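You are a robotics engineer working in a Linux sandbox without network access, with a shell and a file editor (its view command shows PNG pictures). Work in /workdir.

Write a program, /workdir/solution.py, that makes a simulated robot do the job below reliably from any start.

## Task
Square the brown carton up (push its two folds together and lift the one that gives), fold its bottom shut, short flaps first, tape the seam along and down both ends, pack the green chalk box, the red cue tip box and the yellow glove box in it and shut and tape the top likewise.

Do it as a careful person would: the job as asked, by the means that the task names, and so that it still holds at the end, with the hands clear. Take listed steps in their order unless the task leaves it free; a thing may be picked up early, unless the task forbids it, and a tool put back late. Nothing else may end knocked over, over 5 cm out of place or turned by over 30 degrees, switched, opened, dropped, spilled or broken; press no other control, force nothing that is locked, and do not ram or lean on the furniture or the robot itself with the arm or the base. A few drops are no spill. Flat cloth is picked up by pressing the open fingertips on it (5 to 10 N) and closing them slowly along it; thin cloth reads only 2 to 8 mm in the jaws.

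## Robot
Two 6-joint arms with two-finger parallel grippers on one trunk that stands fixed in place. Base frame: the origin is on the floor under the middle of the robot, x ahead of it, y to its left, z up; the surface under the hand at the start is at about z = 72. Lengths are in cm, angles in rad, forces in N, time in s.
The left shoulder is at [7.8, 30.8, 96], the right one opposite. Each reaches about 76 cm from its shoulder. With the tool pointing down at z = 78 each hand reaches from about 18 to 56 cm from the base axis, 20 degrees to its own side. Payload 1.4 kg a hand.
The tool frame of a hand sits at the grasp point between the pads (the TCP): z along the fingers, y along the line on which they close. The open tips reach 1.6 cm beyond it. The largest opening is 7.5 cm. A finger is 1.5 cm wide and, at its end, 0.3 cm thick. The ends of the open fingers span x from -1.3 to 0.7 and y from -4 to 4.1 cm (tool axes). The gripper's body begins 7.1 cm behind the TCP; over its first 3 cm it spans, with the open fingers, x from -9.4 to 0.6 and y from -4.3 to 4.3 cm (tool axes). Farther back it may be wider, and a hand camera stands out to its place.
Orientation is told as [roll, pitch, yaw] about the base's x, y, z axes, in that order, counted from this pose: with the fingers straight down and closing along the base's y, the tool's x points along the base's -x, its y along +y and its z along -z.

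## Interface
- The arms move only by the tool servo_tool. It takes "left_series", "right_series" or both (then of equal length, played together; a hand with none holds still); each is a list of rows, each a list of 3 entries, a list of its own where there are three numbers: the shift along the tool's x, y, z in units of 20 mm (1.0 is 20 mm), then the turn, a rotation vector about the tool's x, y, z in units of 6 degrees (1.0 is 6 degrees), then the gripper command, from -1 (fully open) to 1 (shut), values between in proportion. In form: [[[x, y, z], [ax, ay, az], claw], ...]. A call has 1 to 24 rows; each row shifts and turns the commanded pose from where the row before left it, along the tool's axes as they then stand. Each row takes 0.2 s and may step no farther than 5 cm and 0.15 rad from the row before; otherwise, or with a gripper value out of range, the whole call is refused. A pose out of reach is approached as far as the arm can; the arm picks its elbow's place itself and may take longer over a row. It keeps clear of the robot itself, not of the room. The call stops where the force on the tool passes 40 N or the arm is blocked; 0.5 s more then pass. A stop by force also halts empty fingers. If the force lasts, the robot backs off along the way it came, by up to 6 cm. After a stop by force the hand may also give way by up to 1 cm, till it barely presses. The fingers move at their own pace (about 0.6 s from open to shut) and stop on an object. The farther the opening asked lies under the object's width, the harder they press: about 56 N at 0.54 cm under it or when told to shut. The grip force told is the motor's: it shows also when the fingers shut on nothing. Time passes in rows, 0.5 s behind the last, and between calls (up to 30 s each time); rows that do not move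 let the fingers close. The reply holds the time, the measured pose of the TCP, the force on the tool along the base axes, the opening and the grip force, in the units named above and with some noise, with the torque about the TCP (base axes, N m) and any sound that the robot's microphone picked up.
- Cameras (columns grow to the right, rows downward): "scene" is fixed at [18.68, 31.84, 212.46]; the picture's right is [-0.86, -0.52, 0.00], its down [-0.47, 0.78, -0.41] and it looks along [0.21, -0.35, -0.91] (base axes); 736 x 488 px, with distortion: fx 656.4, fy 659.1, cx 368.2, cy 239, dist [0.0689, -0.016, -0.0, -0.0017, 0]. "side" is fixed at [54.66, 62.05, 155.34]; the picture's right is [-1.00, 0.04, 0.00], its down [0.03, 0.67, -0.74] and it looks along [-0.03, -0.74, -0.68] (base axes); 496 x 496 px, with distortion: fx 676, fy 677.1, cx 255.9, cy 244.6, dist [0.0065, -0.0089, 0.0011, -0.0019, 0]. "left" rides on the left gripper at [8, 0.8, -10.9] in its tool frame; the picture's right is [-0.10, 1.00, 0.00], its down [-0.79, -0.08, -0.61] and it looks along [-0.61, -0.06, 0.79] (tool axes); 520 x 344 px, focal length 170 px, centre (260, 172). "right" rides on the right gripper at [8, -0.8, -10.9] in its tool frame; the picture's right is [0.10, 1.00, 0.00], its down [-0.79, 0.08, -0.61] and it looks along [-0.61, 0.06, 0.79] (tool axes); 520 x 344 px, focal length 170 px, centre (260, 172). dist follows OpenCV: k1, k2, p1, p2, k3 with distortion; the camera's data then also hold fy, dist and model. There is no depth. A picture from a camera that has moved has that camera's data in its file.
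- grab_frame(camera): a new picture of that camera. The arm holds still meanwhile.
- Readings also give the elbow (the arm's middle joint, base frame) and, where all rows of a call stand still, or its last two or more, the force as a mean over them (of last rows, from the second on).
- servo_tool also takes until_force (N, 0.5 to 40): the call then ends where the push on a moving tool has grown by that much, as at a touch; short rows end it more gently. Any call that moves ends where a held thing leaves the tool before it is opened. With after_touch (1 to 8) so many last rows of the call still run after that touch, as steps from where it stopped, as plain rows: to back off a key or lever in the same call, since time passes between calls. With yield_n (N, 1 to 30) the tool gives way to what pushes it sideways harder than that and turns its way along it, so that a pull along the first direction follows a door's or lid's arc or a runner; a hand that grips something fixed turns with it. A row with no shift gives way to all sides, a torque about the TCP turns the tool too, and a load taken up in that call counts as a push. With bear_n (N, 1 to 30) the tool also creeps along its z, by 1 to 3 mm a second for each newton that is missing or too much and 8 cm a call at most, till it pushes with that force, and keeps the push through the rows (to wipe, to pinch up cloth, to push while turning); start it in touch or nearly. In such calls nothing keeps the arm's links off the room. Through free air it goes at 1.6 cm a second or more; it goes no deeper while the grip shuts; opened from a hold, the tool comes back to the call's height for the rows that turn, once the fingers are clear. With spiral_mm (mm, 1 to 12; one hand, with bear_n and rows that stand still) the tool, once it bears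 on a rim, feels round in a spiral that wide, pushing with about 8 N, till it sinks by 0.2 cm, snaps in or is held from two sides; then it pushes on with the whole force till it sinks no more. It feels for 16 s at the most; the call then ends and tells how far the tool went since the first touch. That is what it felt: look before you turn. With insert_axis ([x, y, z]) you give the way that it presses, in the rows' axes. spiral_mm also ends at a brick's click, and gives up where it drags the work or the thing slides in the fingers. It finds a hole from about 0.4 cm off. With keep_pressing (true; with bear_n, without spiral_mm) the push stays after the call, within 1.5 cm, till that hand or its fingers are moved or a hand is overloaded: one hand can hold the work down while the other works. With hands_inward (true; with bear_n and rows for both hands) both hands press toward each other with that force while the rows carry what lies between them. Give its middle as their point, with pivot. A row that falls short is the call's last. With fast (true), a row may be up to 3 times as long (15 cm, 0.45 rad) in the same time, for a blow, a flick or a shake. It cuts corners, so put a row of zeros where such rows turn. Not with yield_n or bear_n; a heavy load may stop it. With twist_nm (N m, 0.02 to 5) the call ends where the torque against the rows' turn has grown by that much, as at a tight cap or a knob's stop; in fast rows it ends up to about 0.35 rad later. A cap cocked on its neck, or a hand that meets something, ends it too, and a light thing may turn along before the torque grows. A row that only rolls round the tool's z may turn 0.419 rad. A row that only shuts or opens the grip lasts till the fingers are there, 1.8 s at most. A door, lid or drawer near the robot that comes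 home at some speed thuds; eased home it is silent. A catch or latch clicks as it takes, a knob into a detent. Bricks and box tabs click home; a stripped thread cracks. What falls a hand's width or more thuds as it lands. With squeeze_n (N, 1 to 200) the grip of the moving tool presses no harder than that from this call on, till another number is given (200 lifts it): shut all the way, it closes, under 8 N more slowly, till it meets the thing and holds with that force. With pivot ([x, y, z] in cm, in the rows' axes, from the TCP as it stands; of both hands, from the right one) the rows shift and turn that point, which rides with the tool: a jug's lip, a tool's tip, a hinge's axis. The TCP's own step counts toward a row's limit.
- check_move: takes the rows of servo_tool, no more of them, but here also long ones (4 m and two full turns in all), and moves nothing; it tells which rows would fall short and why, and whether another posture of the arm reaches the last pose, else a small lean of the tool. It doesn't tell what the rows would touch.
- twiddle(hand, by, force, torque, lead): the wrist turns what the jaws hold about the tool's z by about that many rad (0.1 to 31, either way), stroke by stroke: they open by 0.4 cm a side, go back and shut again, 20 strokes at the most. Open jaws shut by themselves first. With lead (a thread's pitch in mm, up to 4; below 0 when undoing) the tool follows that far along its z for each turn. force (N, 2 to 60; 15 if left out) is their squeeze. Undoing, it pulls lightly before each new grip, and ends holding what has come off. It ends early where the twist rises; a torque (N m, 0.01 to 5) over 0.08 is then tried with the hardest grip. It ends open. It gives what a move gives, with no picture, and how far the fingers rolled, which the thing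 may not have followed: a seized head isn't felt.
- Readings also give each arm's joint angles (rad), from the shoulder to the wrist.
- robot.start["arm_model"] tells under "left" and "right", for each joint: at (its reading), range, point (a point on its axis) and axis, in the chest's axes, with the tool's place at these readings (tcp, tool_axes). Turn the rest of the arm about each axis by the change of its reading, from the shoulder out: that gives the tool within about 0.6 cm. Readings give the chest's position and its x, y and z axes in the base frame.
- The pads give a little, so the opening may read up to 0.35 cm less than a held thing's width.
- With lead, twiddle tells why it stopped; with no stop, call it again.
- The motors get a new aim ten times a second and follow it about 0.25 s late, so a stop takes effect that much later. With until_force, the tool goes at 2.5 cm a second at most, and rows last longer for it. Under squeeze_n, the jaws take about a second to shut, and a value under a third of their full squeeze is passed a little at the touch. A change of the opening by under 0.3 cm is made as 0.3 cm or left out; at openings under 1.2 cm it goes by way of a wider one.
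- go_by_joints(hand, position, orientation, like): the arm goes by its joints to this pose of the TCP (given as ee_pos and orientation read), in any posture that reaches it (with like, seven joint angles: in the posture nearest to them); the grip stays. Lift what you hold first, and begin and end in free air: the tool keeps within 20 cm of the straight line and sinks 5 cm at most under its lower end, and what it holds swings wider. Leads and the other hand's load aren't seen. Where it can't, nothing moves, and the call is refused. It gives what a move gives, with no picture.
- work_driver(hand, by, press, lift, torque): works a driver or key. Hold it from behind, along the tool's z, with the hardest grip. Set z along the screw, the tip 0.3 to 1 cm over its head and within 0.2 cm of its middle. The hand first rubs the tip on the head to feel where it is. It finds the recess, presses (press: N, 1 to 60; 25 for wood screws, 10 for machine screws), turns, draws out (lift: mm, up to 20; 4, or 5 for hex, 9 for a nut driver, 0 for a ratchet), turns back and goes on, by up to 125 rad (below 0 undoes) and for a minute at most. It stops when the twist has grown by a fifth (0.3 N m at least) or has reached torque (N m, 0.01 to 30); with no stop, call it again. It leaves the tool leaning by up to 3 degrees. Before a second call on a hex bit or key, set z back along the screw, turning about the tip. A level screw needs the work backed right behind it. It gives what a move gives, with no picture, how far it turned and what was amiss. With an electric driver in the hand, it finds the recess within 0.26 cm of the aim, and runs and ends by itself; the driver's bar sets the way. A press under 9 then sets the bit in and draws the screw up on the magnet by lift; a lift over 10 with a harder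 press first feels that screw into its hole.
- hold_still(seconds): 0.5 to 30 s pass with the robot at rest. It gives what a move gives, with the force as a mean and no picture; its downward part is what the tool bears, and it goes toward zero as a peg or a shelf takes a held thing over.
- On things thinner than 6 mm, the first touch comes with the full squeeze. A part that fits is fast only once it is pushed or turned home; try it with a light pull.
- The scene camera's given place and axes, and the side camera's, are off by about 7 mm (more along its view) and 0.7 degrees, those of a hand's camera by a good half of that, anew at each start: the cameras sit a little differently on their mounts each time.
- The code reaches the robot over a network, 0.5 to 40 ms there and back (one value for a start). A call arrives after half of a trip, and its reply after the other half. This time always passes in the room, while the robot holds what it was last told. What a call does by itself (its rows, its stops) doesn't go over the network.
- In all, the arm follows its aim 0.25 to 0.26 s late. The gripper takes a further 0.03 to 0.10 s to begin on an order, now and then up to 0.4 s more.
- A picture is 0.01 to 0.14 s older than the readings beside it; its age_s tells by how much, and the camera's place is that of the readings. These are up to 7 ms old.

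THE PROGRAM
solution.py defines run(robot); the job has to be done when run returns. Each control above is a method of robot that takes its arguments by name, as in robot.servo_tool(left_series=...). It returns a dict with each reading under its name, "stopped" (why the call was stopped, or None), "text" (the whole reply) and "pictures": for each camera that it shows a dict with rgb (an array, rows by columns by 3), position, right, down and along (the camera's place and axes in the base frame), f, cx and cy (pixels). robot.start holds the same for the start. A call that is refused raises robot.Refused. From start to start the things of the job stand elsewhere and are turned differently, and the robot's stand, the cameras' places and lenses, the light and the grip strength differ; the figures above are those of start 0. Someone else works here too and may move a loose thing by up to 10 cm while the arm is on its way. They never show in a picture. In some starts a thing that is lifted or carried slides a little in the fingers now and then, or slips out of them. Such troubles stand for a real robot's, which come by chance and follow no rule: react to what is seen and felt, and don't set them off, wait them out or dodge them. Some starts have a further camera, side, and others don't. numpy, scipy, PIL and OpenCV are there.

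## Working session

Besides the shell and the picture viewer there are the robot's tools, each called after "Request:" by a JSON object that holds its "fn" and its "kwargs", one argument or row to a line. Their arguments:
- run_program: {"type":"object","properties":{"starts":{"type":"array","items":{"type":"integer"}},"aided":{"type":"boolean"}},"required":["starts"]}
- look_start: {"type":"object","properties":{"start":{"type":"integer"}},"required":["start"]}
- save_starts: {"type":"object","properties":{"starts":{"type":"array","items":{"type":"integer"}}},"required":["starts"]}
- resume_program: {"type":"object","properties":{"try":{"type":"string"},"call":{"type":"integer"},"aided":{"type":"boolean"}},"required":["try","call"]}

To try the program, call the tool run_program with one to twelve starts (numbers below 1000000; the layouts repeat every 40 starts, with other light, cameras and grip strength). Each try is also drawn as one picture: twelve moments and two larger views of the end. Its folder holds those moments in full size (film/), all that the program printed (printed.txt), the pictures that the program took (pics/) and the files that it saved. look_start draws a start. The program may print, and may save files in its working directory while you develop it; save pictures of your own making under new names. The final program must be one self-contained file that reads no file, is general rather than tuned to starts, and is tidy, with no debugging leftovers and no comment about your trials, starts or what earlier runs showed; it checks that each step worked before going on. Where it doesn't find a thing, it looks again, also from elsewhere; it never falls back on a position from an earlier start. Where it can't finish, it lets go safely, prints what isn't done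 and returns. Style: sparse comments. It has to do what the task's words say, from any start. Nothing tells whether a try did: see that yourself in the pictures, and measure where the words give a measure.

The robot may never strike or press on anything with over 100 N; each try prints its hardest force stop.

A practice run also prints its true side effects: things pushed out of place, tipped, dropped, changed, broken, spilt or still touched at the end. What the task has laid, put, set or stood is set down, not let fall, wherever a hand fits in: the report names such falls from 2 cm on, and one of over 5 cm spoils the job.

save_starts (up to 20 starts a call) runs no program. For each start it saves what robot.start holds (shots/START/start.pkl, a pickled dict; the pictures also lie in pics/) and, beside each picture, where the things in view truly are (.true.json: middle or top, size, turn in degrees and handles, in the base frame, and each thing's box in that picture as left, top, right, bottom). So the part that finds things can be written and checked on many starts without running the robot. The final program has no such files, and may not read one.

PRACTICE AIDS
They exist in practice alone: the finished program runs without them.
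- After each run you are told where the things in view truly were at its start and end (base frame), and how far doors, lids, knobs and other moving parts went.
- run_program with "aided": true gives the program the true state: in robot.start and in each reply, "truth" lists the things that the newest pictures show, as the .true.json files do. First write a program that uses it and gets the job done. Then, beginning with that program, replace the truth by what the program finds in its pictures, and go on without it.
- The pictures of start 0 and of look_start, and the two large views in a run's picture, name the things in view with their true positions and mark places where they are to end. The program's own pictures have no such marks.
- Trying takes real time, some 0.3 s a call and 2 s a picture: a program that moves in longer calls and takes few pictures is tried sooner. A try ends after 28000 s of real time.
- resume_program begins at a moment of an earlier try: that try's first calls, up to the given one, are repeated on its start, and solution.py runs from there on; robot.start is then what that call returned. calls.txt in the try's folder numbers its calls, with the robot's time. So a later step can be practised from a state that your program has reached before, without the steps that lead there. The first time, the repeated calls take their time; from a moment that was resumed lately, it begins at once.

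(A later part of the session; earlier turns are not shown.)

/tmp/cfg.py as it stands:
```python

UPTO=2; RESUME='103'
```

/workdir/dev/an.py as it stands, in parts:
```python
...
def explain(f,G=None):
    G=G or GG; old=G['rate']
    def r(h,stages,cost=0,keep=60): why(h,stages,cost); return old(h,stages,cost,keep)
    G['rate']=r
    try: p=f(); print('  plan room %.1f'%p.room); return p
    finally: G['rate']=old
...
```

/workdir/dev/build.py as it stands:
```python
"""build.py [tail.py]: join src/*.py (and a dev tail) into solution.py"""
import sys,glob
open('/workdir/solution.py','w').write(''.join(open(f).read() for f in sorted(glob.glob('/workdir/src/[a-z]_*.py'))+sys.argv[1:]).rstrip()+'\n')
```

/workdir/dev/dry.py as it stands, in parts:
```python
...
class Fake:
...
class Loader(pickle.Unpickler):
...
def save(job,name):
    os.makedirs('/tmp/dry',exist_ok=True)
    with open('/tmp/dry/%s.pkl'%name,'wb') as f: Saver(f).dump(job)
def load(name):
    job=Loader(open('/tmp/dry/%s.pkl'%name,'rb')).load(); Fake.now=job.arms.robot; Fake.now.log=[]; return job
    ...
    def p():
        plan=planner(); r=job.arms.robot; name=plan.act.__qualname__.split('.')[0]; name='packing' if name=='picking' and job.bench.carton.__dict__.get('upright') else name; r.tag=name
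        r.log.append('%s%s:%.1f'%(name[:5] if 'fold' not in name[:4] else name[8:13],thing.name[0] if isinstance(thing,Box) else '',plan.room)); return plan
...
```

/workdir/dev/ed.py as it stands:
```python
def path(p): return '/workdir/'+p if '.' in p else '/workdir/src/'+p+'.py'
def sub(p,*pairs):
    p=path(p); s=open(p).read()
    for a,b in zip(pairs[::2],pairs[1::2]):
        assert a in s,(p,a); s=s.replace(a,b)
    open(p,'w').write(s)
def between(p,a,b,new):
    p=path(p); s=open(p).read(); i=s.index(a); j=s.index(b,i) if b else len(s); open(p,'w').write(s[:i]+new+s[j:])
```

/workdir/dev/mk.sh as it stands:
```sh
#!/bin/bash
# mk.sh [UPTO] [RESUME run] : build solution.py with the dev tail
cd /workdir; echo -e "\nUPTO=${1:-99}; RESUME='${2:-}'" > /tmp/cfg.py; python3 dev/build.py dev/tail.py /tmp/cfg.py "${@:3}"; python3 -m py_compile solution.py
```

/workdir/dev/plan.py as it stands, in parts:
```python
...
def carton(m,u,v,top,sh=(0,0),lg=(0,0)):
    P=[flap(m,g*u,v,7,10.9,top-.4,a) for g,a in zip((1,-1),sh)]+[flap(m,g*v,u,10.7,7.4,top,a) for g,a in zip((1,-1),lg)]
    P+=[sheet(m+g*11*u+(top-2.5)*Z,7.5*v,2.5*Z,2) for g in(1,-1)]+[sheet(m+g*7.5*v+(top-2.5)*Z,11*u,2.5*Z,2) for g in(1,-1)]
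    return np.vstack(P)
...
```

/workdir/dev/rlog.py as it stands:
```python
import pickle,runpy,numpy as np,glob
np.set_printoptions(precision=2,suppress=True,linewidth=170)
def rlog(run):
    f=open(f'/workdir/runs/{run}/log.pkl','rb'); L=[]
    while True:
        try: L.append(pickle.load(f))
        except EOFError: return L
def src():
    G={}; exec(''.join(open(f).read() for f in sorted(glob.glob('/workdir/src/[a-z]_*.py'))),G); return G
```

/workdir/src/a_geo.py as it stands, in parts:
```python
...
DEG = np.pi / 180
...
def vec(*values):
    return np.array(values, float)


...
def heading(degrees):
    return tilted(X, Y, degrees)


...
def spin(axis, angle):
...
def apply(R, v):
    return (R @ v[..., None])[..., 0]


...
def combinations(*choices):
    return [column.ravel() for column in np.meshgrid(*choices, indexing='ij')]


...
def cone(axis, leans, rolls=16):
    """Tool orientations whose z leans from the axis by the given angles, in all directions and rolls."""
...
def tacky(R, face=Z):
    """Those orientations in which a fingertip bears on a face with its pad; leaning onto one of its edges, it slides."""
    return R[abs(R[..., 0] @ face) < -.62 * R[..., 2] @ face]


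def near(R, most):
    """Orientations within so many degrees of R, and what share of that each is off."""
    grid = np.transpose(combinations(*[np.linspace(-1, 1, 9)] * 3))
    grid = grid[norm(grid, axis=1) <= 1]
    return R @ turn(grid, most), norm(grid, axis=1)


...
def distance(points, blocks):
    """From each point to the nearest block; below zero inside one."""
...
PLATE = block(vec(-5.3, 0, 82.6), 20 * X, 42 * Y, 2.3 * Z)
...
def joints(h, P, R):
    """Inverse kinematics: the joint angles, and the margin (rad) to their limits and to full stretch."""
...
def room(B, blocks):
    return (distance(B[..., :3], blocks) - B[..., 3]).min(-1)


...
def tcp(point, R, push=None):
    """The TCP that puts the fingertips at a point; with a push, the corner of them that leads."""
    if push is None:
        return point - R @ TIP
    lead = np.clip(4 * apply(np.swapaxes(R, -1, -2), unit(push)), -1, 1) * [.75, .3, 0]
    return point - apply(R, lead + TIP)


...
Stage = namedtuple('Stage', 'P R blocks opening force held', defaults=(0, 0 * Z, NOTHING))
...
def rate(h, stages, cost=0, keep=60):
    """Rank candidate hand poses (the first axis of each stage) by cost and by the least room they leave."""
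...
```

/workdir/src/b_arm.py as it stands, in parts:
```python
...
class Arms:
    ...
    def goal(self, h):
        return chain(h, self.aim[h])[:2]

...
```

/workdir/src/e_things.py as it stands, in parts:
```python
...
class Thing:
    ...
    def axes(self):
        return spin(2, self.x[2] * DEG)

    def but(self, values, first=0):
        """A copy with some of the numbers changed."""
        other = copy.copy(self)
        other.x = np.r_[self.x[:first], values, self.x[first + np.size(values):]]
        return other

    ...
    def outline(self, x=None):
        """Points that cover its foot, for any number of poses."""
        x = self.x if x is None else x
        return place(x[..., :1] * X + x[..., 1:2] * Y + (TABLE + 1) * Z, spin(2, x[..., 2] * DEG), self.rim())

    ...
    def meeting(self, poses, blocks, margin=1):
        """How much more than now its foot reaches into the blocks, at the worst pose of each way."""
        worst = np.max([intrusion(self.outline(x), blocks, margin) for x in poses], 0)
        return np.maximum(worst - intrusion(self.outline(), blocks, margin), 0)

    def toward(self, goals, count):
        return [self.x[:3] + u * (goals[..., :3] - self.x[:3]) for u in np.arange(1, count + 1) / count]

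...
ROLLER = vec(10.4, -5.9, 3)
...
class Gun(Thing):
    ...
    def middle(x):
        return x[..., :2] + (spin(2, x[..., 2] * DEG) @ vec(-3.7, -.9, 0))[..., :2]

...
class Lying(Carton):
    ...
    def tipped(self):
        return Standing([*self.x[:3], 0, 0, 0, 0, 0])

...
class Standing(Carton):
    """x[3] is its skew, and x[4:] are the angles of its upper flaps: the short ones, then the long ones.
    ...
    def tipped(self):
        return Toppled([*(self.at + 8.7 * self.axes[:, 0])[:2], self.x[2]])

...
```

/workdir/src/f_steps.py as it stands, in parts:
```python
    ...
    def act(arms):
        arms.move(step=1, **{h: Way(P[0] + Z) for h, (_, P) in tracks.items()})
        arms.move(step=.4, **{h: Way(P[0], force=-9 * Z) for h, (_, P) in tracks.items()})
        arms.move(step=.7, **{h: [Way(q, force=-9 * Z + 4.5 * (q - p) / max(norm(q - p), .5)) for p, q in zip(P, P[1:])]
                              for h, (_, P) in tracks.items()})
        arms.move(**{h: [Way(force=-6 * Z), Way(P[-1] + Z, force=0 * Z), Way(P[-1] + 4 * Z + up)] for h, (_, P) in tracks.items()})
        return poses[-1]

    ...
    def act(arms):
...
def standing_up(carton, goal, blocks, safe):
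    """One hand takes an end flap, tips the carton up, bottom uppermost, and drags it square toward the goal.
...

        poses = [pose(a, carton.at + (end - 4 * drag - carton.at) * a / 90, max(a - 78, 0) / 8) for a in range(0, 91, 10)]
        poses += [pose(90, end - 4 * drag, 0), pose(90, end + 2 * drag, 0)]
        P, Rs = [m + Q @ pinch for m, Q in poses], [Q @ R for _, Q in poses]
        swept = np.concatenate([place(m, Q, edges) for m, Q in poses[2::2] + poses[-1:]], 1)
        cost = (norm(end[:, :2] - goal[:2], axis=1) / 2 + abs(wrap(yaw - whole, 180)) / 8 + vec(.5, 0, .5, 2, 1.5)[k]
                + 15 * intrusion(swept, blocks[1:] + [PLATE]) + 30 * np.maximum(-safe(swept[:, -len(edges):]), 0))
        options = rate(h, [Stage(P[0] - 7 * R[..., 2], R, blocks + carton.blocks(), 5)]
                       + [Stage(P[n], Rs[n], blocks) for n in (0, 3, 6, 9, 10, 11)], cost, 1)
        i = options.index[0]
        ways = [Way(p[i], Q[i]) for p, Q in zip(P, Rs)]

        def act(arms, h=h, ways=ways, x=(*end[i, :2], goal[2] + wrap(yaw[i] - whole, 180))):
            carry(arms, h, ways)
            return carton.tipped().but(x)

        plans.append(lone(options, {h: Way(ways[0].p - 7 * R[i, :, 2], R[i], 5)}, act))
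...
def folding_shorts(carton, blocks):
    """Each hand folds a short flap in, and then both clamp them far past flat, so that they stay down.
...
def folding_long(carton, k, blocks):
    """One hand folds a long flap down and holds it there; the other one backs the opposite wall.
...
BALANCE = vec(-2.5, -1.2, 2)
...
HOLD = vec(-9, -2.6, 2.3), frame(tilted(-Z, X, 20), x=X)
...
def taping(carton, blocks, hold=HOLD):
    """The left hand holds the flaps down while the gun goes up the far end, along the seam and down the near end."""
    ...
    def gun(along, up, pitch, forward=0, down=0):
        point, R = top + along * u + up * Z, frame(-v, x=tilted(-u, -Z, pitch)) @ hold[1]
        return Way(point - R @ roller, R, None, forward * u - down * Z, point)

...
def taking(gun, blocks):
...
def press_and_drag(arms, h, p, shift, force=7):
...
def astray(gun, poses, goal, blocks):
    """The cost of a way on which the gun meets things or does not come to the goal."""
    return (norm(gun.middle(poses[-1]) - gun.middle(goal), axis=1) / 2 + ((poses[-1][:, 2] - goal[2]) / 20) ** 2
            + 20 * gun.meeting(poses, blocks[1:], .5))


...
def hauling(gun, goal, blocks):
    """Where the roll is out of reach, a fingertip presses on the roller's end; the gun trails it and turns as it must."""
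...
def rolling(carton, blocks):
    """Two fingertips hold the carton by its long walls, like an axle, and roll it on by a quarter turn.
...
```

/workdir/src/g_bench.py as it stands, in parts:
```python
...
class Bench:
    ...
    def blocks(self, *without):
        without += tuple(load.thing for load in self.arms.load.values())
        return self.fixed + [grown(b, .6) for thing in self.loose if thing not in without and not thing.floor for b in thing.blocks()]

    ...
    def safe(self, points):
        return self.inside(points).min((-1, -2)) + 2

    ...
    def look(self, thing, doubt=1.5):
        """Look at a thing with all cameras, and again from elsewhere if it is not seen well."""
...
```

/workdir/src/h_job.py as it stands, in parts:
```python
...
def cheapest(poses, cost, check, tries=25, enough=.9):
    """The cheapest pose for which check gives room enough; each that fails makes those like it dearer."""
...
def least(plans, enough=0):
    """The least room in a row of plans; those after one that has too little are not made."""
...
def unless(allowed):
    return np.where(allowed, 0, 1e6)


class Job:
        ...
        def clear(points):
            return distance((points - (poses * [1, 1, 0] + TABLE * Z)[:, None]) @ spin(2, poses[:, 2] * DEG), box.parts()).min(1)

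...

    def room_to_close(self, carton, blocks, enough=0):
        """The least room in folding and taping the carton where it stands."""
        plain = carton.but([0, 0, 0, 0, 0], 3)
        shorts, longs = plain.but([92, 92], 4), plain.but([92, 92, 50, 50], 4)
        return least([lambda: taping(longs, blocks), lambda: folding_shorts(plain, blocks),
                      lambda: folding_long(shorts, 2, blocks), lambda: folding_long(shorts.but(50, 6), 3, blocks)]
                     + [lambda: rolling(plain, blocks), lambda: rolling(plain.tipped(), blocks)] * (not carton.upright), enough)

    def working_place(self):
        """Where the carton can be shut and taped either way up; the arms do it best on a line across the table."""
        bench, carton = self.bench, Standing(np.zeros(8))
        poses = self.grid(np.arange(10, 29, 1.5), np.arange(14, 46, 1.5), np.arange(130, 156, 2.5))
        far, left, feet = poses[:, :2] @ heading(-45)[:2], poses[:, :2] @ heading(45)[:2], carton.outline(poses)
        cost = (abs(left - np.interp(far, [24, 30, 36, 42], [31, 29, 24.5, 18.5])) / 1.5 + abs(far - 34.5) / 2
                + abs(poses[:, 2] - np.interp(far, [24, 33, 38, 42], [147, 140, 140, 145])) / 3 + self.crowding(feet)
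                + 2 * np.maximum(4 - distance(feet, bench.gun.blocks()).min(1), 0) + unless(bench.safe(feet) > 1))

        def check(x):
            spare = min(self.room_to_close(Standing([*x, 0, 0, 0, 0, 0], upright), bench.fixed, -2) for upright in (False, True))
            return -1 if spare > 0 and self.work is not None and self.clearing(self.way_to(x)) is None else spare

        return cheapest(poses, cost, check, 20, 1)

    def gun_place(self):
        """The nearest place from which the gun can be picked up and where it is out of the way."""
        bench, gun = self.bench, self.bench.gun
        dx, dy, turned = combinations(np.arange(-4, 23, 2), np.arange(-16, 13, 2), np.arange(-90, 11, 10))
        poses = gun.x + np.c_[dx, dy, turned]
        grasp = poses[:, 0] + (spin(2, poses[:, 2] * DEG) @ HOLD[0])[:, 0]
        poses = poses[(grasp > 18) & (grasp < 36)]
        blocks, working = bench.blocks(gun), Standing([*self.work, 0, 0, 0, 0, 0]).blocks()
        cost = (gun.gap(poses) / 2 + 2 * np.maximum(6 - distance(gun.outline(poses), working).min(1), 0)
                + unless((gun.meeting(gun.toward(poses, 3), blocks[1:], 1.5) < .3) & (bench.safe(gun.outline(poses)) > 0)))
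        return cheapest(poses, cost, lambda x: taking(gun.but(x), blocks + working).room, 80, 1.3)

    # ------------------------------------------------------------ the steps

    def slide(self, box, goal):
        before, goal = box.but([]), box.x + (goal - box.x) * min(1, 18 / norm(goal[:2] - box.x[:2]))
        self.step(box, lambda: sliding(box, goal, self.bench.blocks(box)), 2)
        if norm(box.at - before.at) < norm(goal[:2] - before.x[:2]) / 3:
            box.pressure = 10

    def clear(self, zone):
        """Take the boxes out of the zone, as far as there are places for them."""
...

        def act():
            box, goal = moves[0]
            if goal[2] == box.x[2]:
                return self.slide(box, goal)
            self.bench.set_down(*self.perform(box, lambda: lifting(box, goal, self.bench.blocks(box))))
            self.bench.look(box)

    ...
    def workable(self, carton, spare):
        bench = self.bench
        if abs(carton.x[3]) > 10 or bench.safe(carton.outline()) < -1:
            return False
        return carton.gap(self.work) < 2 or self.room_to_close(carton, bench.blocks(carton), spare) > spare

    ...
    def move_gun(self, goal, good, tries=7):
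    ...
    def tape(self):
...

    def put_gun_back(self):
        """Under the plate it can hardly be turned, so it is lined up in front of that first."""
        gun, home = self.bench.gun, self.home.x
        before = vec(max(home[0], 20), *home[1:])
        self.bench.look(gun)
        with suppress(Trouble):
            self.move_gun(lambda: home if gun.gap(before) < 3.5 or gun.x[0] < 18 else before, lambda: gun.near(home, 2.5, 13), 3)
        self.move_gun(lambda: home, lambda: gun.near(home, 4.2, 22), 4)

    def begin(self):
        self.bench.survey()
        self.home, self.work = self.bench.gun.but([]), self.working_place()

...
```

```bash
cd /workdir; cat > /tmp/e.py <<'E'
from ed import *
sub('h_job','''            spare = min(self.room_to_close(Standing([*x, 0, 0, 0, 0, 0], upright), bench.fixed, -2) for upright in (False, True))''',
'''            spare = min(self.room_to_close(Standing([*x, 0, 0, 0, 0, 0], upright), bench.fixed, -2)
                        for upright in {bench.carton.upright, True})''')
E
dev/py /tmp/e.py; cat dev/all.sh; time dev/all.sh 99 8 14 23 16 30 2 2>&1 | cut -c1-420
```

```text
#!/bin/bash
# all.sh UPTO starts... : dry runs on both cpus
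cd /workdir; export UPTO=$1; shift; printf '%s\n' "$@" | xargs -P2 -n1 dev/py dev/dry.py 2>&1 | sort -n
         ~~~~^^
         ~~~~^^
         ~~~~^^
         ~~~~^^
    try: step()
    try: step()
    try: step()
    try: step()
  File "/workdir/dev/dry.py", line 81, in one
  File "/workdir/dev/dry.py", line 81, in one
  File "/workdir/dev/dry.py", line 81, in one
  File "/workdir/dev/dry.py", line 81, in one
  File "<string>", line 2377, in tape
  File "<string>", line 2377, in tape
  File "<string>", line 2377, in tape
  File "<string>", line 2377, in tape
 t386 pics60 cpu27 dragg:3.0 squar:0.6 overf:1.5 stand:1.0 short:2.2 long:2.8 long:2.7 nudgi:3.0 takin:2.5 tapin:2.0 
 t390 pics60 cpu16 dragg:3.0 squar:1.9 overf:2.4 stand:1.9 short:2.2 long:2.4 long:2.7 nudgi:1.5 takin:1.4 tapin:1.9 
 t448 pics72 cpu26 dragg:2.7 squar:0.7 overf:3.0 stand:2.4 shift:3.0 shift:3.0 short:1.2 long:2.8 long:2.6 nudgi:2.6 takin:2.5 tapin:2.3 
 t495 pics90 cpu42 slidir:3.0 slidiy:2.9 dragg:3.0 squar:1.0 overf:0.9 pickig:2.9 stand:1.7 short:2.2 long:2.6 long:2.4 hauli:2.4 nudgi:0.4 nudgi:3.0 takin:3.0 tapin:1.3 
TypeError: <lambda>() takes 1 positional argument but 2 were given
TypeError: <lambda>() takes 1 positional argument but 2 were given
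TypeError: <lambda>() takes 1 positional argument but 2 were given
TypeError: <lambda>() takes 1 positional argument but 2 were given
2 CRASH taping its bottomTraceback (most recent call last):
8 FAIL 2 standing it up: the left hand cannot reach t182 pics42 cpu27 dragg:3.0 squar:0.9 overf:0.6 stand:0.7 !d_cannot_reach stand:0.7 !d_cannot_reach stand:0.7 !d_cannot_reach 
14 FAIL 4 taping its bottom: it does not get there t760 pics252 cpu44 .0 nudgi:3.0 !_not_get_there nudgi:3.0 nudgi:3.0 nudgi:3.0 nudgi:3.0 nudgi:3.0 nudgi:3.0 nudgi:3.0 !_not_get_there nudgi:3.0 nudgi:3.0 nudgi:3.0 nudgi:3.0 nudgi:3.0 nudgi:3.0 nudgi:3.0 !_not_get_there 
16 CRASH taping its bottomTraceback (most recent call last):
23 CRASH taping its bottomTraceback (most recent call last):
30 CRASH taping its bottomTraceback (most recent call last):
real	1m37.196s
user	2m49.666s
sys	0m12.350s
```

```bash
cd /workdir; cat dev/dry.py
```

```text
"""dry.py starts...: the job on a kinematic robot; perception returns what the steps expect"""
import sys,time,traceback,os; sys.path.insert(0,'/workdir/dev')
os.environ['OMP_NUM_THREADS']=os.environ['OPENBLAS_NUM_THREADS']='1'
from rlog import src
import util,numpy as np,pickle
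G=src(); globals().update(G)
class Fake:
    class Refused(Exception): pass
    def __init__(s,n):
        st,s.T=util.load(n); s.start=st; s.t=0; s.calls=0; s.warn={}; s.tag=''; s.sq={h:0 for h in HANDS}
        s.q={h:np.delete(st[h+'_joint angles'],2) for h in HANDS}; s.c={h:chain(h,s.q[h])[:2] for h in HANDS}; s.o={h:7.5 for h in HANDS}
    def read(s):
        r=dict(t=round(s.t,1),stopped=None,text='')
        for h in HANDS:
            a=s.job.arms; r.update({h+'_joint angles':np.insert(s.q[h],2,0),h+'_opening':s.o[h]})
        return r
    def servo_tool(s,left_series=None,right_series=None,**k):
        S={h:v for h,v in (('left',left_series),('right',right_series)) if v}; s.calls+=1
        for i in range(len(next(iter(S.values())))):
            for h,v in S.items():
                d,a,c=map(np.array,v[i]); p,R=s.c[h]
                assert norm(d)*2<5 and norm(a)*6*DEG<.15,('row too long',h,i,d,a)
                s.c[h]=(p+R@d*2,R@Rotation.from_rotvec(a*6*DEG).as_matrix()); s.o[h]=float((1-c)*3.75); s.q[h],m=joints(h,*s.c[h])
                s.sq[h]=k.get('squeeze_n',s.sq[h] if s.o[h]==0 else 0)
                if s.o[h]==0 and s.sq[h] in (15,200): s.o[h]=5 if s.sq[h]==15 else 2
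                for n,x in (('limit',10*m+.1),('guard',guard(h,s.q[h],s.o[h])+.5)):
                    if x<0: key=s.tag+' '+h[0]+n; s.warn[key]=min(s.warn.get(key,0),round(float(x),1))
            x=apart(*[hull(chain(h,s.q[h])) for h in HANDS]); s.t+=.2
            if x<-1 and os.environ.get('TB'): print(round(x,1),[(f.name,f.lineno) for f in traceback.extract_stack()[-6:-1]],s.q)
            if x<.3: key=s.tag+' arms'; s.warn[key]=min(s.warn.get(key,9),round(float(x),1))
        s.t+=.5; return s.read()
    def hold_still(s,seconds): s.t+=seconds; return s.read()
class Stuck(Exception): pass
def say(*a):
    if os.environ.get('TB'): traceback.print_exc(limit=-3)
    r=Fake.now; r.log.append('!'+str(a[-1])[-14:].replace(' ','_'))
    if sum(x[0]=='!' for x in r.log)==1: save(r.job,'%d_first'%r.n)
    if sum(x==r.log[-1] for x in r.log[-7:])>=3: raise Stuck(a[-1])
G['print']=say
class Saver(pickle.Pickler):
    def persistent_id(s,o):
        if isinstance(o,type) and (G.get(o.__name__) is o and o.__module__ in('builtins',Job.__module__) and o.__name__ not in dir(__builtins__) or o is Fake): return o.__name__
class Loader(pickle.Unpickler):
    def persistent_load(s,k): return globals()[k]
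def save(job,name):
    os.makedirs('/tmp/dry',exist_ok=True)
    with open('/tmp/dry/%s.pkl'%name,'wb') as f: Saver(f).dump(job)
def load(name):
    job=Loader(open('/tmp/dry/%s.pkl'%name,'rb')).load(); Fake.now=job.arms.robot; Fake.now.log=[]; return job
Arms.angles=lambda s,h: s.aim[h] if h in s.aim else np.delete(s.read[h+'_joint angles'],2)
Arms.reset=lambda s,h,f=Arms.reset:(f(s,h),s.unsure.update({h:False}))
edges=pickle.load(open('/workdir/dev/edges.pkl','rb')); edges[38]=vec(48,34,72),heading(-45)
def survey(b):
    r=b.arms.robot; T=r.T; c,e,t=util.flat(T); b.carton.x=vec(*c[:2],bearing(e),2); g=T['red tape gun']
    b.gun.x=vec(*(vec(*g['centre'])+spin(2,g['yaw']*DEG)@[3.75,.85,0])[:2],g['yaw'])
    for box in b.boxes: o=[v for k,v in T.items() if k.startswith(box.paint) and k.endswith('box')][0]; box.x=vec(*o['centre'][:2],o['yaw'])
    for h in HANDS: b.arms.glide(**{h:[TOUR[h][-1]]})
    b.corner,away=edges[r.n]; L=T.get('carton leaflet'); tent=[]
    L=L or dict(yaw=-135,centre=b.corner+57*away+38*np.cross(away,Z))
    if L:
        w=heading(L['yaw']+90); al=np.cross(Z,w); mid=vec(*L['centre'][:2],TABLE)-9.64*w; slope=13.25*Z+4.82*w; back=4*unit(np.cross(slope,al)); back*=np.sign(back@w)
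        tent=[block(mid+slope+back,22*al,slope,back),block(mid+15*w+13.25*Z,22*al,5*w,13.25*Z)]
    b.furnish(away,tent); b.loose=[b.carton,b.gun,*b.boxes]; b.fence()
Bench.survey=survey
def glance(b,thing,*a): b.arms.robot.pics+=3; return 0
def identify(b,*s): b.loose[b.loose.index(b.carton)]=b.carton=s[0]; b.look(b.carton)
Bench.identify=identify
Bench.glance=glance; Bench.tape_seen=lambda b:np.ones(6)
def perform(job,thing,planner,f=Job.perform):
    def p():
        plan=planner(); r=job.arms.robot; name=plan.act.__qualname__.split('.')[0]; name='packing' if name=='picking' and job.bench.carton.__dict__.get('upright') else name; r.tag=name
        r.log.append('%s%s:%.1f'%(name[:5] if 'fold' not in name[:4] else name[8:13],thing.name[0] if isinstance(thing,Box) else '',plan.room)); return plan
    return f(job,thing,p)
Job.perform=perform
def one(n,upto=99,first=0):
    if first: job=load('%d_%d'%(n,first)); r=Fake.now
    else: r=Fake.now=Fake(n); r.n=n; r.log=[]; r.pics=0; job=r.job=Job(r); r.start=None
    t=time.time(); ok='ok'
    for i,(name,step) in list(enumerate(job.steps()))[first:upto]:
        r.tag=name; save(job,'%d_%d'%(n,i))
        try: step()
        except (Trouble,Stuck) as e: ok='FAIL %d %s: %s'%(i,name,e); break
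        except Exception: ok='CRASH '+name+traceback.format_exc()[-600:]; break
    save(job,'%d_%s'%(n,min(upto,13) if ok=='ok' else 'fail'))
    print(n,ok,'t%.0f pics%d cpu%.0f'%(r.t,r.pics,time.time()-t),' '.join(r.log)[-200:] if ok!='ok' or os.environ.get('V') else ' '.join(x for x in r.log if x[0]=='!' or float(x.split(':')[1])<0),r.warn or '',flush=True); return job
if __name__=='__main__':
    for n in sys.argv[1:]: one(int(n),int(os.environ.get('UPTO',99)),int(os.environ.get('FROM',0)))
```

```bash
cd /workdir; sed -i 's/Bench.tape_seen=lambda b:/Bench.tape_seen=lambda b,c:/' dev/dry.py; cat > /tmp/a.py <<'E'
import dry; from dry import *
import an
np.set_printoptions(precision=1,suppress=True,linewidth=190)
j=load('14_fail'); b=j.bench; print('14 work',j.work,'gun',b.gun.x,'home',j.home.x,'carton',b.carton.x[:3]); g=j.gun_place(); print(g)
an.explain(lambda:taking(b.gun,b.blocks(b.gun)),G)
an.explain(lambda:taking(b.gun.but(g),b.blocks(b.gun)),G)
j=load('8_first'); b=j.bench; print('8',j.work,b.carton.x); p=an.explain(lambda:j.standing_up(b.carton,b.blocks(b.carton)),G)
for w in p.act.__defaults__[1]: print(w.p,joints('left',w.p,w.R))
E
dev/py /tmp/a.py 2>&1 | cut -c1-220; dev/py dev/lay.py 14_fail 8_first
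```

```text
14 work [ 42.1  -7.4 140. ] gun [ 25.4 -26.4 -90.1] home [  8.3 -39.3 -60. ] carton [ 42.1  -7.4 140. ]
[ 25.4 -26.4 -90.1]
   right room-1.1 cost0.0 guard:-0.3 link#5:-1.0 link#4:-1.1 link#12:0.6
  plan room -1.1
   right room-1.1 cost0.0 guard:-0.3 link#5:-1.0 link#4:-1.1 link#12:0.6
  plan room -1.1
8 [ 42.4 -12.4 140. ] [  44.8  -14.5 -120.    87. ]
   left room0.7 cost3.6 lim4:3.7 skin#11:1.3 lim1:8.8 lim4:0.7 lim4:2.0 lim4:2.6 lim4:2.0
   right room-1.1 cost5.0 guard:-1.1 guard:1.7 lim6:0.1 lim4:3.3 lim3:4.6 lim3:4.1 lim3:5.3
  plan room 0.7
[41.8 -0.5 79. ] (array([ 0.8,  0.7,  2.4, -1.1,  1.8,  0.1]), np.float64(0.4307287087620666))
[41.3 -0.6 82.7] (array([ 0.8,  0.5,  2.3, -0.6,  1.8,  0.1]), np.float64(0.7801877164166382))
[41.  -0.8 86.2] (array([ 0.8,  0.4,  2.1, -0.1,  1.8,  0.2]), np.float64(0.867980545414993))
[41.  -1.3 89.1] (array([0.8, 0.4, 1.8, 0.3, 1.7, 0.2]), np.float64(0.8762540023752275))
[41.2 -1.8 91.6] (array([0.8, 0.5, 1.4, 0.7, 1.7, 0.2]), np.float64(0.8386702532320112))
[38.1 -3.1 93.5] (array([0.8, 0.7, 1.1, 1.1, 1.7, 0.5]), np.float64(0.43792736500866414))
[35.7 -4.7 94.7] (array([0.8, 0.8, 0.7, 1.5, 1.7, 0.9]), np.float64(0.07367122705066897))
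[33.9 -6.3 95.2] (array([0.8, 1. , 0.5, 1.7, 1.5, 1.1]), np.float64(-0.1640859070854852))
[32.5 -7.9 95.3] (array([0.8, 0.9, 0.7, 1.6, 1.4, 1.4]), np.float64(-0.05834391114272419))
[31.3 -9.2 95.6] (array([0.8, 0.7, 1.1, 1.3, 1.2, 1.7]), np.float64(0.20478685246595374))
[31.3 -9.2 94.1] (array([0.8, 0.7, 1.1, 1.3, 1.2, 1.7]), np.float64(0.26436804256179425))
[35.1 -4.6 94.1] (array([0.6, 0.7, 1.1, 1.3, 1.2, 1.5]), np.float64(0.1984167594131221))
```

View /workdir/v/a.png

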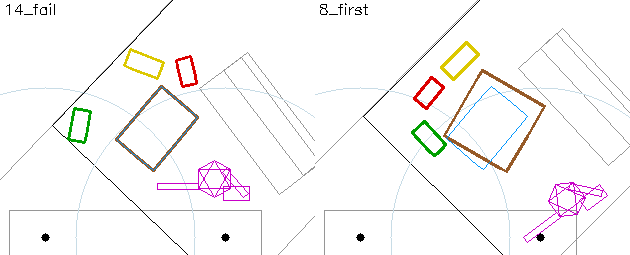

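```bash
cd /workdir; cat > /tmp/a.py <<'E'
import dry; from dry import *
import an
np.set_printoptions(precision=1,suppress=True,linewidth=190)
j=load('14_4'); b=j.bench; gun=b.gun; print('gun',gun.x, 'leaflet' , j.arms.robot.T.get('carton leaflet',{}).get('centre')); B=b.blocks(gun)
for yaw in (-45,-60,-75,-90,-105,-120):
    print('yaw',yaw,'  y=-42..-18')
    for x in (20,23,26,29,32):
        row=[]
        for y in range(-42,-17,3):
            g=gun.but([x,y,yaw]); free=distance(g.outline(),B[1:]).min()
            row.append('%4.1f'%max(taking(g,B).room,-3) if free>.5 else '   #')
        print('  ',x,*row)
E
dev/py /tmp/a.py 2>&1 | cut -c1-220
```

```text
gun [  8.3 -39.3 -60. ] leaflet [43.7, -42.6, 85.3]
yaw -45   y=-42..-18
   20    #    #    #    # -3.0 -3.0 -3.0 -3.0 -3.0
   23    #    #    #    # -3.0 -3.0 -3.0 -3.0 -3.0
   26    #    #    #    #    # -3.0 -3.0 -3.0 -3.0
   29    #    #    #    #    #    # -3.0 -3.0 -3.0
   32    #    #    #    #    #    #    # -3.0 -3.0
yaw -60   y=-42..-18
   20    #    #    # -3.0 -3.0 -3.0 -3.0 -3.0 -3.0
   23    #    #    #    # -3.0 -3.0 -3.0 -3.0 -3.0
   26    #    #    #    #    # -3.0 -3.0 -3.0 -3.0
   29    #    #    #    #    # -3.0 -3.0 -3.0 -3.0
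   32    #    #    #    #    #    # -2.1 -2.1 -2.1
yaw -75   y=-42..-18
   20    #    # -3.0 -3.0 -3.0 -3.0 -3.0 -3.0 -3.0
   23    #    #    # -3.0 -3.0 -3.0 -3.0 -3.0 -3.0
   26    #    #    #    # -3.0 -3.0 -3.0 -3.0 -3.0
   29    #    #    #    # -1.7 -1.2 -1.2 -1.2 -1.2
   32    #    #    #    #    # -3.0 -3.0 -3.0 -3.0
yaw -90   y=-42..-18
   20    # -3.0 -3.0 -3.0 -3.0 -3.0 -3.0 -3.0 -3.0
   23    #    # -2.7 -2.7 -2.7 -2.7 -2.7 -2.7 -2.7
   26    #    #    # -1.4 -3.0 -2.0 -0.1  0.2 -0.2
   29    #    #    # -3.0 -3.0 -3.0 -3.0 -3.0 -3.0
   32    #    #    #    # -3.0    #    #    #    #
yaw -105   y=-42..-18
   20    # -3.0 -3.0 -3.0 -3.0 -3.0 -3.0 -3.0 -3.0
   23    #  0.4 -1.7 -3.0 -3.0 -3.0 -3.0 -3.0 -3.0
   26    #    # -2.0 -3.0 -3.0 -3.0    # -3.0 -3.0
   29    #    #    # -3.0 -3.0    #    #    #    #
   32    #    #    #    #    #    #    #    #    #
yaw -120   y=-42..-18
   20    # -3.0 -3.0 -3.0 -3.0 -3.0    # -3.0 -3.0
   23    # -3.0 -3.0 -3.0 -3.0    #    #    # -3.0
   26    #    # -3.0 -3.0 -3.0    #    #    #    #
   29    #    #    # -3.0    #    # -3.0    #    #
   32    #    #    #    #    # -3.0    #    # -3.0
```

```bash
cd /workdir; cat > /tmp/e.py <<'E'
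from ed import *
sub('f_steps','for n in (0, 3, 6, 9, 10, 11)]','for n in (0, 3, *range(5, 12))]')
between('h_job','    def room_to_close(self','    def working_place(self','''    def room_to_close(self, carton, gone, enough=0):
        """The least room in folding and taping the carton where it stands, once these other things are gone."""
        bench, gun, plain = self.bench, self.bench.gun, carton.but([0, 0, 0, 0, 0], 3)
        shorts, longs = plain.but([92, 92], 4), plain.but([92, 92, 50, 50], 4)
        blocks, bare = bench.blocks(bench.carton, *gone), bench.blocks(bench.carton, gun, *gone)
        return least([lambda: taping(longs, bare), lambda: folding_shorts(plain, blocks),
                      lambda: folding_long(shorts, 2, blocks), lambda: folding_long(shorts.but(50, 6), 3, blocks),
                      lambda: taking(gun.but(self.gun_place(longs, bare)), bare + longs.blocks())]
                     + [lambda: rolling(plain, blocks), lambda: rolling(plain.tipped(), blocks)] * (not carton.upright), enough)

''')
sub('h_job','upright), bench.fixed, -2)','upright), bench.boxes, -2)','self.room_to_close(carton, bench.blocks(carton), spare) > spare','self.room_to_close(carton, [], spare) > spare')
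between('h_job','    def gun_place(self','    # ------------------------------------------------------------ the steps','''    def gun_place(self, carton, blocks):
        """The nearest place from which the gun can be picked up and where it is out of the carton's way."""
        bench, gun = self.bench, self.bench.gun
        dx, dy, turned = combinations(np.arange(-4, 25, 2), np.arange(-16, 21, 2), np.arange(-90, 11, 10))
        poses = gun.x + np.c_[dx, dy, turned]
        grasp = poses[:, 0] + (spin(2, poses[:, 2] * DEG) @ HOLD[0])[:, 0]
        poses = poses[(grasp > 20) & (grasp < 36) & (abs(poses[:, 2] + 85) < 45)]
        gap = distance(gun.outline(poses), carton.blocks()[:4]).min(1)
        cost = (gun.gap(poses) / 2 + 2 * np.maximum(6 - gap, 0)
                + unless((gap > 1) & (gun.meeting(gun.toward(poses, 3), blocks[1:], 1.5) < .3) & (bench.safe(gun.outline(poses)) > 0)))
        return cheapest(poses, cost, lambda x: taking(gun.but(x), blocks + carton.blocks()).room, 80, 1.3)

''')
sub('h_job','''        def act():
            bench.look(gun)
            self.move_gun(self.gun_place, lambda: taking(gun, bench.blocks(gun)).room > .4)
''','''        def goal():
            return self.gun_place(carton, bench.blocks(gun, carton))

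        def act():
            bench.look(gun)
            self.move_gun(goal, lambda: taking(gun, bench.blocks(gun)).room > .4 or gun.gap(goal()) < 1.5)
''')
E
dev/py /tmp/e.py; grep -o "gun \[[^]]*\]" -h runs/103*/trace.txt | sort -u | awk '{print $4}' | tr -d ']' | sort -n | awk 'NR%12==1' | tr '\n' ' '; V=1 dev/all.sh 99 8 14 23 16 30 2 2>&1 | cut -c1-420
```

```text
-46.4 2 ok t932 pics153 cpu34 long:2.4 long:2.7 nudgi:1.5 takin:1.7 tapin:1.9 rolli:3.0 rolli:3.0 packig:1.9 slidir:3.0 packir:1.9 shift:2.9 slidiy:2.9 packiy:0.5 shift:3.0 short:3.0 long:2.6 long:2.7 takin:1.9 tapin:1.9 nudgi:1.5 
8 ok t862 pics147 cpu50 slidig:2.7 shift:2.4 short:2.2 long:2.8 long:2.7 nudgi:0.4 takin:2.9 tapin:2.2 rolli:3.0 rolli:2.2 packig:1.1 packir:1.9 slidiy:2.1 packiy:0.5 short:2.6 long:2.8 long:2.7 takin:3.0 tapin:2.1 nudgi:0.5 
14 FAIL 11 putting the tape gun back: it does not get there t1184 pics243 cpu98 ckig:0.4 shift:3.0 slidir:3.0 packir:0.9 shift:3.0 slidiy:2.2 packiy:0.5 shift:3.0 short:2.2 long:2.6 long:2.7 takin:0.5 tapin:1.1 nudgi:2.3 nudgi:1.5 nudgi:1.6 nudgi:1.2 hauli:2.4 hauli:2.4 hauli:2.4 
16 ok t942 pics159 cpu50 0 short:1.2 long:2.8 long:2.6 nudgi:2.6 takin:0.7 tapin:2.3 rolli:3.0 rolli:0.2 shift:3.0 packig:0.8 packir:1.6 shift:3.0 packiy:0.5 shift:3.0 short:2.4 long:2.6 long:2.7 takin:3.0 tapin:2.0 nudgi:2.6 
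23 ok t893 pics153 cpu62 long:2.6 long:2.7 nudgi:3.0 takin:2.5 tapin:1.6 rolli:3.0 rolli:2.9 packig:1.9 packir:1.9 slidiy:2.2 shift:3.0 slidiy:2.9 packiy:0.5 shift:3.0 short:2.5 long:2.6 long:2.7 takin:2.5 tapin:2.0 nudgi:3.0 
30 ok t1089 pics207 cpu67 in:1.3 rolli:3.0 rolli:3.0 packig:0.4 shift:3.0 slidir:3.0 packir:1.4 shift:2.6 slidiy:0.4 slidiy:2.6 packiy:0.5 shift:2.6 short:2.2 long:2.6 long:2.7 takin:2.8 tapin:1.2 nudgi:0.9 nudgi:1.1 hauli:2.4 
```

```bash
cd /workdir; cat > /tmp/a.py <<'E'
import dry; from dry import *
import an
np.set_printoptions(precision=1,suppress=True,linewidth=190)
j=load('14_11'); b=j.bench; gun=b.gun; print('gun',gun.x,'home',j.home.x)
old=Job.step
def st(job,thing,planner,*a):
    old(job,thing,planner,*a); print(Fake.now.log[-1],gun.x,'%.1f'%norm(gun.middle(gun.x)-gun.middle(j.home.x))); save(j,'14_g%d'%len(Fake.now.log))
Job.step=st
try: j.put_gun_back()
except Exception as e: print(e)
for n in range(40):
    T=util.load(n)[1]; g=T['red tape gun']; x=vec(*(vec(*g['centre'])+spin(2,g['yaw']*DEG)@[3.75,.85,0])[:2],g['yaw'])
    if x[0]<17: print(n,x,end='; ')
E
dev/py /tmp/a.py 2>&1 | cut -c1-720; dev/py dev/lay.py 14_3 14_11 14_fail
```

```text
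gun [ 26.4 -34.1 -89.3] home [  8.3 -39.3 -60. ]
nudgi:2.3 [ 21.  -38.5 -83.5] 14.1
nudgi:1.5 [ 20.  -39.3 -78.8] 12.7
nudgi:1.6 [ 20.  -39.3 -75. ] 12.5
nudgi:1.2 [ 17.1 -39.3 -66. ] 9.1
hauli:2.4 [ 17.6 -37.2 -58.5] 9.5
hauli:2.4 [ 16.9 -38.4 -68.3] 9.1
hauli:2.4 [ 17.6 -40.4 -61.5] 9.4
it does not get there
11 [ 15.9 -40.9 -45. ]; 13 [ 14.7 -32.7 -23. ]; 14 [  8.3 -39.3 -60. ]; 19 [ 16.6 -43.  -53. ]; 20 [ 14.9 -36.5 -51. ]; 30 [ 11.8 -39.9 -43. ]; 31 [ 16.  -40.7 -60. ]; 35 [ 12.4 -37.3 -45. ]; 
```

View /workdir/v/a.png

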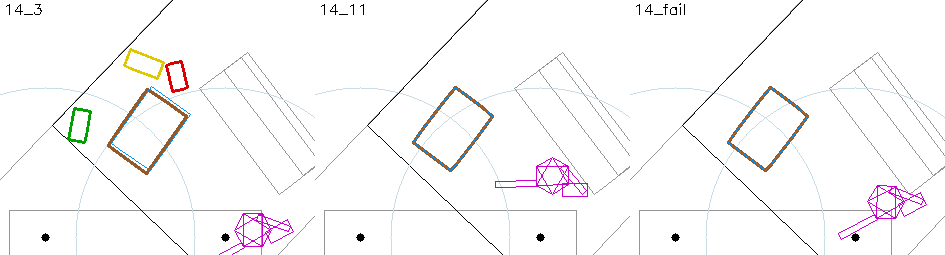

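```bash
cd /workdir; grep -n "^ROLLER\|ROLLER =" src/*.py; cat > /tmp/e.py <<'E'
from ed import *
between('f_steps','def hauling(','    def act(arms):\n        press_and_drag(arms, \'right\'','''def hauling(gun, goal, blocks):
    """Where two have no room, one fingertip presses on the roller or the roll's rim; the gun trails it and turns as it must."""
    spots, R = np.vstack([ROLLER + 2.6 * Z, 4.2 * heading(np.arange(0, 360, 45)) + 5.4 * Z]), tacky(cone(-Z, (0, 20, 35, 50), 12))
    k, way, far = combinations(range(len(spots)), np.arange(0, 360, 22.5), (3, 5, 8))
    start, shift, arm = gun.at + spots[k] @ gun.axes.T, far[:, None] * heading(way), (spots[k] - BALANCE) @ gun.axes.T * [1, 1, 0]
    yaw = gun.x[2] + np.cross(arm, shift)[:, 2] / ((arm * arm).sum(1) + 49) / DEG
    poses = np.c_[(start + shift - apply(spin(2, yaw * DEG), spots[k]))[:, :2], yaw]
    under = np.maximum(3 - (abs(poses[:, :2] - PLATE[0, :2]) - PLATE[1:3].sum(0)[:2]).max(1), 0) * (goal[0] > gun.x[0] + 4)
    cost = astray(gun, [poses], goal, blocks) + 2 * under + 4
    rows = np.arange(len(k)).reshape(len(spots), -1)
    j, i = combinations(np.take_along_axis(rows, cost[rows].argsort(1)[:, :6], 1).ravel(), range(len(R)))
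    R, P, shift, poses = R[i], tcp(start[j], R[i], -Z), shift[j], poses[j]
    options = rate('right', [Stage(P + 2.5 * Z, R, blocks), Stage(P + Z, R, blocks + gun.blocks(), 0, -8 * Z),
                             Stage(P + shift, R, blocks, 0, -8 * Z), Stage(P + shift + 2.5 * Z, R, blocks)], cost[j] + 2 * R[:, 2, 2], 1)
    i = options.index[0]

''')
E
dev/py /tmp/e.py; cat > /tmp/a.py <<'E'
import dry; from dry import *
import an
np.set_printoptions(precision=1,suppress=True,linewidth=190)
old=Job.step
def st(job,thing,planner,*a):
    old(job,thing,planner,*a); print('  ',Fake.now.log[-1],gun.x,'%.1f'%norm(gun.middle(gun.x)-gun.middle(j.home.x)))
Job.step=st
for n in (14,30):
  j=load('%d_4'%n); b=j.bench; gun=b.gun; print('gun',gun.x,'home',j.home.x); j.tape()
  j=load('%d_11'%n); b=j.bench; gun=b.gun; print('gun',gun.x,'home',j.home.x)
  try: j.put_gun_back()
  except Exception as e: print(e)
E
time dev/py /tmp/a.py 2>&1 | cut -c1-200
```

```text
src/e_things.py:80:ROLLER = vec(10.4, -5.9, 3)
gun [  8.3 -39.3 -60. ] home [  8.3 -39.3 -60. ]
   hauli:2.4 [ 10.8 -45.4 -44.8] 7.1
   nudgi:1.0 [ 14.3 -42.4 -54.8] 6.7
   hauli:2.4 [ 14.5 -45.1 -60.9] 8.5
   hauli:2.4 [ 13.4 -44.1 -69.3] 7.1
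   nudgi:0.3 [ 16.4 -42.1 -87.3] 9.9
   nudgi:0.6 [ 24.4 -36.1 -89.3] 18.3
   nudgi:2.7 [ 26.4 -34.1 -89.3] 20.7
gun [ 26.4 -34.1 -89.3] home [  8.3 -39.3 -60. ]
   nudgi:2.3 [ 21.  -38.5 -83.5] 14.1
   nudgi:1.5 [ 20.  -39.3 -78.8] 12.7
   nudgi:1.6 [ 20.  -39.3 -75. ] 12.5
   hauli:2.4 [ 16.8 -36.6 -63.4] 9.1
   hauli:2.4 [ 17.  -39.6 -64.5] 8.9
   hauli:2.4 [ 16.8 -36.6 -63.6] 9.1
   hauli:2.4 [ 17.  -39.6 -64.7] 9.0
it does not get there
gun [ 11.8 -39.9 -43. ] home [ 11.8 -39.9 -43. ]
   hauli:2.4 [ 12.5 -44.  -55.6] 3.6
   nudgi:0.2 [ 26.1 -37.2 -79.6] 16.6
   nudgi:1.8 [  22.1  -43.2 -119.6] 14.7
gun [  22.1  -43.2 -119.6] home [ 11.8 -39.9 -43. ]
   nudgi:0.9 [ 20.  -39.9 -43. ] 8.2
   nudgi:1.1 [ 15.9 -39.9 -43. ] 4.1
   hauli:2.4 [ 14.4 -38.5 -49.5] 3.4
real	0m21.899s
user	0m21.469s
sys	0m0.414s
```

```bash
cd /workdir; cat > /tmp/a.py <<'E'
import dry; from dry import *
j=load('14_11'); b=j.bench; gun=b.gun; B=b.blocks(gun)
R=tacky(cone(-Z,(0,20,35,50,65),16))
for name,BB in (('all',B),('top only',B[:1])):
  print(name,'y=-52..-34')
  for x in (6,8,10,12,14,16,18,20):
    row=[]
    for y in range(-52,-33,2):
        P=tcp(vec(x,y,77.4),R,-Z); o=rate('right',[Stage(P+1.5*Z,R,BB),Stage(P,R,BB,0,-8*Z)],0,1); row.append('%4.1f'%max(o.room[0],-3))
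    print(' %2d'%x,*row)
E
time dev/py /tmp/a.py 2>&1 | cut -c1-200
```

```text
all y=-52..-34
  6  1.8  3.0  2.9  1.4 -0.6 -2.4 -3.0 -3.0 -3.0 -3.0
  8  3.0  2.6  3.0  1.4 -0.6 -2.4 -3.0 -3.0 -3.0 -3.0
 10  3.0  2.7  2.7  1.4 -0.5 -2.3 -3.0 -3.0 -3.0 -3.0
 12  3.0  2.6  2.7  1.2 -0.5 -2.4 -3.0 -3.0 -3.0 -3.0
 14  3.0  3.0  2.6  1.4 -0.6 -2.4 -2.9 -2.9 -2.9 -2.9
 16  2.9  2.5  2.8  1.7 -0.2 -1.3 -1.3 -1.2 -1.1 -1.1
 18  2.5  2.7  3.0  1.9  0.8  0.6  0.6  0.6  0.8  0.8
 20  3.0  2.7  3.0  2.4  2.2  2.1  2.6  2.6  2.6  2.5
top only y=-52..-34
  6  2.5  3.0  3.0  1.4 -0.3 -2.3 -3.0 -3.0 -3.0 -3.0
  8  3.0  2.8  2.8  1.4 -0.3 -2.3 -3.0 -3.0 -3.0 -3.0
 10  3.0  2.7  2.8  1.4 -0.3 -2.3 -3.0 -3.0 -3.0 -3.0
 12  2.6  3.0  2.7  1.4 -0.3 -2.3 -3.0 -3.0 -3.0 -3.0
 14  3.0  3.0  2.8  1.4 -0.3 -2.3 -2.9 -2.9 -2.9 -2.9
 16  3.0  3.0  2.7  1.7  0.1 -1.0 -1.1 -1.1 -1.1 -1.1
 18  2.9  2.5  3.0  2.5  1.3  0.8  0.8  0.8  0.9  0.9
 20  2.6  3.0  3.0  3.0  2.7  2.6  2.6  2.5  2.5  2.5
real	0m1.305s
user	0m1.254s
sys	0m0.049s
```

```bash
cd /workdir; cat > /tmp/e.py <<'E'
from ed import *
between('h_job','    def put_gun_back(','    def begin(','''    def put_gun_back(self):
        """Under the plate it can hardly be turned, so it is lined up in front of that first; the roll's rim has to stay clear."""
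        gun, home = self.bench.gun, self.home
        goal = min(vec(max(home.x[0], 13.6), *home.x[1:]), vec(home.x[0], min(home.x[1], -42), home.x[2]), key=home.gap)
        before = vec(max(goal[0], 20), *goal[1:])
        self.bench.look(gun)
        with suppress(Trouble):
            self.move_gun(lambda: goal if gun.gap(before) < 3.5 or gun.x[0] < 18 else before, lambda: gun.near(home.x, 2.5, 13), 3)
        self.move_gun(lambda: goal, lambda: gun.near(home.x, 4.2, 22), 8)

''')
E
dev/py /tmp/e.py; cat > /tmp/a.py <<'E'
import dry; from dry import *
import an
np.set_printoptions(precision=1,suppress=True,linewidth=190)
old=Job.step
def st(job,thing,planner,*a):
    old(job,thing,planner,*a); print('  ',Fake.now.log[-1],gun.x,'%.1f'%norm(gun.middle(gun.x)-gun.middle(j.home.x)))
Job.step=st
for n in (14,30):
  j=load('%d_11'%n); b=j.bench; gun=b.gun; print('gun',gun.x,'home',j.home.x)
  try: j.put_gun_back()
  except Exception as e: print(e)
E
time dev/py /tmp/a.py 2>&1 | cut -c1-200
```

```text
gun [ 26.4 -34.1 -89.3] home [  8.3 -39.3 -60. ]
   hauli:2.5 [ 21.  -39.8 -86.1] 14.2
   hauli:2.5 [ 18.6 -38.9 -80.2] 11.4
   nudgi:2.1 [ 19.3 -40.4 -68.1] 11.4
   nudgi:0.6 [ 16.5 -40.8 -60. ] 8.4
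   hauli:2.4 [ 15.6 -41.  -69.8] 7.9
   hauli:2.4 [ 16.3 -43.  -62.8] 8.8
   nudgi:0.4 [ 12.3 -42.5 -61.1] 5.1
   hauli:2.4 [ 11.3 -41.5 -69.6] 3.9
gun [  22.1  -43.2 -119.6] home [ 11.8 -39.9 -43. ]
   nudgi:0.9 [ 20.  -39.9 -43. ] 8.2
   nudgi:1.9 [ 16.8 -39.9 -43. ] 5.0
   hauli:2.4 [ 15.6 -39.5 -51.9] 4.2
   hauli:2.4 [ 16.4 -38.9 -41.9] 4.6
   hauli:2.4 [ 15.6 -39.5 -51.8] 4.2
real	0m8.720s
user	0m8.408s
sys	0m0.311s
```

```bash
cd /workdir; cat > /tmp/e.py <<'E'
from ed import *
sub('h_job','max(home.x[0], 13.6)','max(home.x[0], 15.4)','min(home.x[1], -42)','min(home.x[1], -42.5)',
'lambda: gun.near(home.x, 2.5, 13), 3)','lambda: gun.near(home.x, 3.3, 15), 5)','lambda: gun.near(home.x, 4.2, 22), 8)','lambda: gun.near(home.x, 4.2, 22), 6)')
E
dev/py /tmp/e.py; dev/py /tmp/a.py 2>&1 | cut -c1-200; dev/mk.sh 6 103; (dev/all.sh 99 $(seq 0 39) > /tmp/dry_all.txt 2>&1 &)
```

```text
gun [ 26.4 -34.1 -89.3] home [  8.3 -39.3 -60. ]
   hauli:2.5 [ 21.  -39.8 -86.1] 14.2
   hauli:2.5 [ 18.6 -38.9 -80.2] 11.4
   nudgi:2.3 [ 18.9 -39.8 -68.1] 11.0
   nudgi:2.1 [ 19.2 -40.5 -66.5] 11.3
   hauli:1.9 [ 16.2 -40.5 -66.7] 8.3
   hauli:2.4 [ 16.7 -43.2 -63.5] 9.3
   nudgi:0.3 [  9.6 -42.6 -60. ] 3.5
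gun [  22.1  -43.2 -119.6] home [ 11.8 -39.9 -43. ]
   nudgi:0.5 [ 20.  -42.5 -43. ] 8.6
   nudgi:0.4 [ 11.8 -42.5 -43. ] 2.6
```

```bash
cd /workdir; dev/mk.sh 99 && tail -3 solution.py
```

```text
    L.step+=1; L.mark(); L.say('END'); print('END t%.0f'%L.t)

UPTO=99; RESUME=''
```

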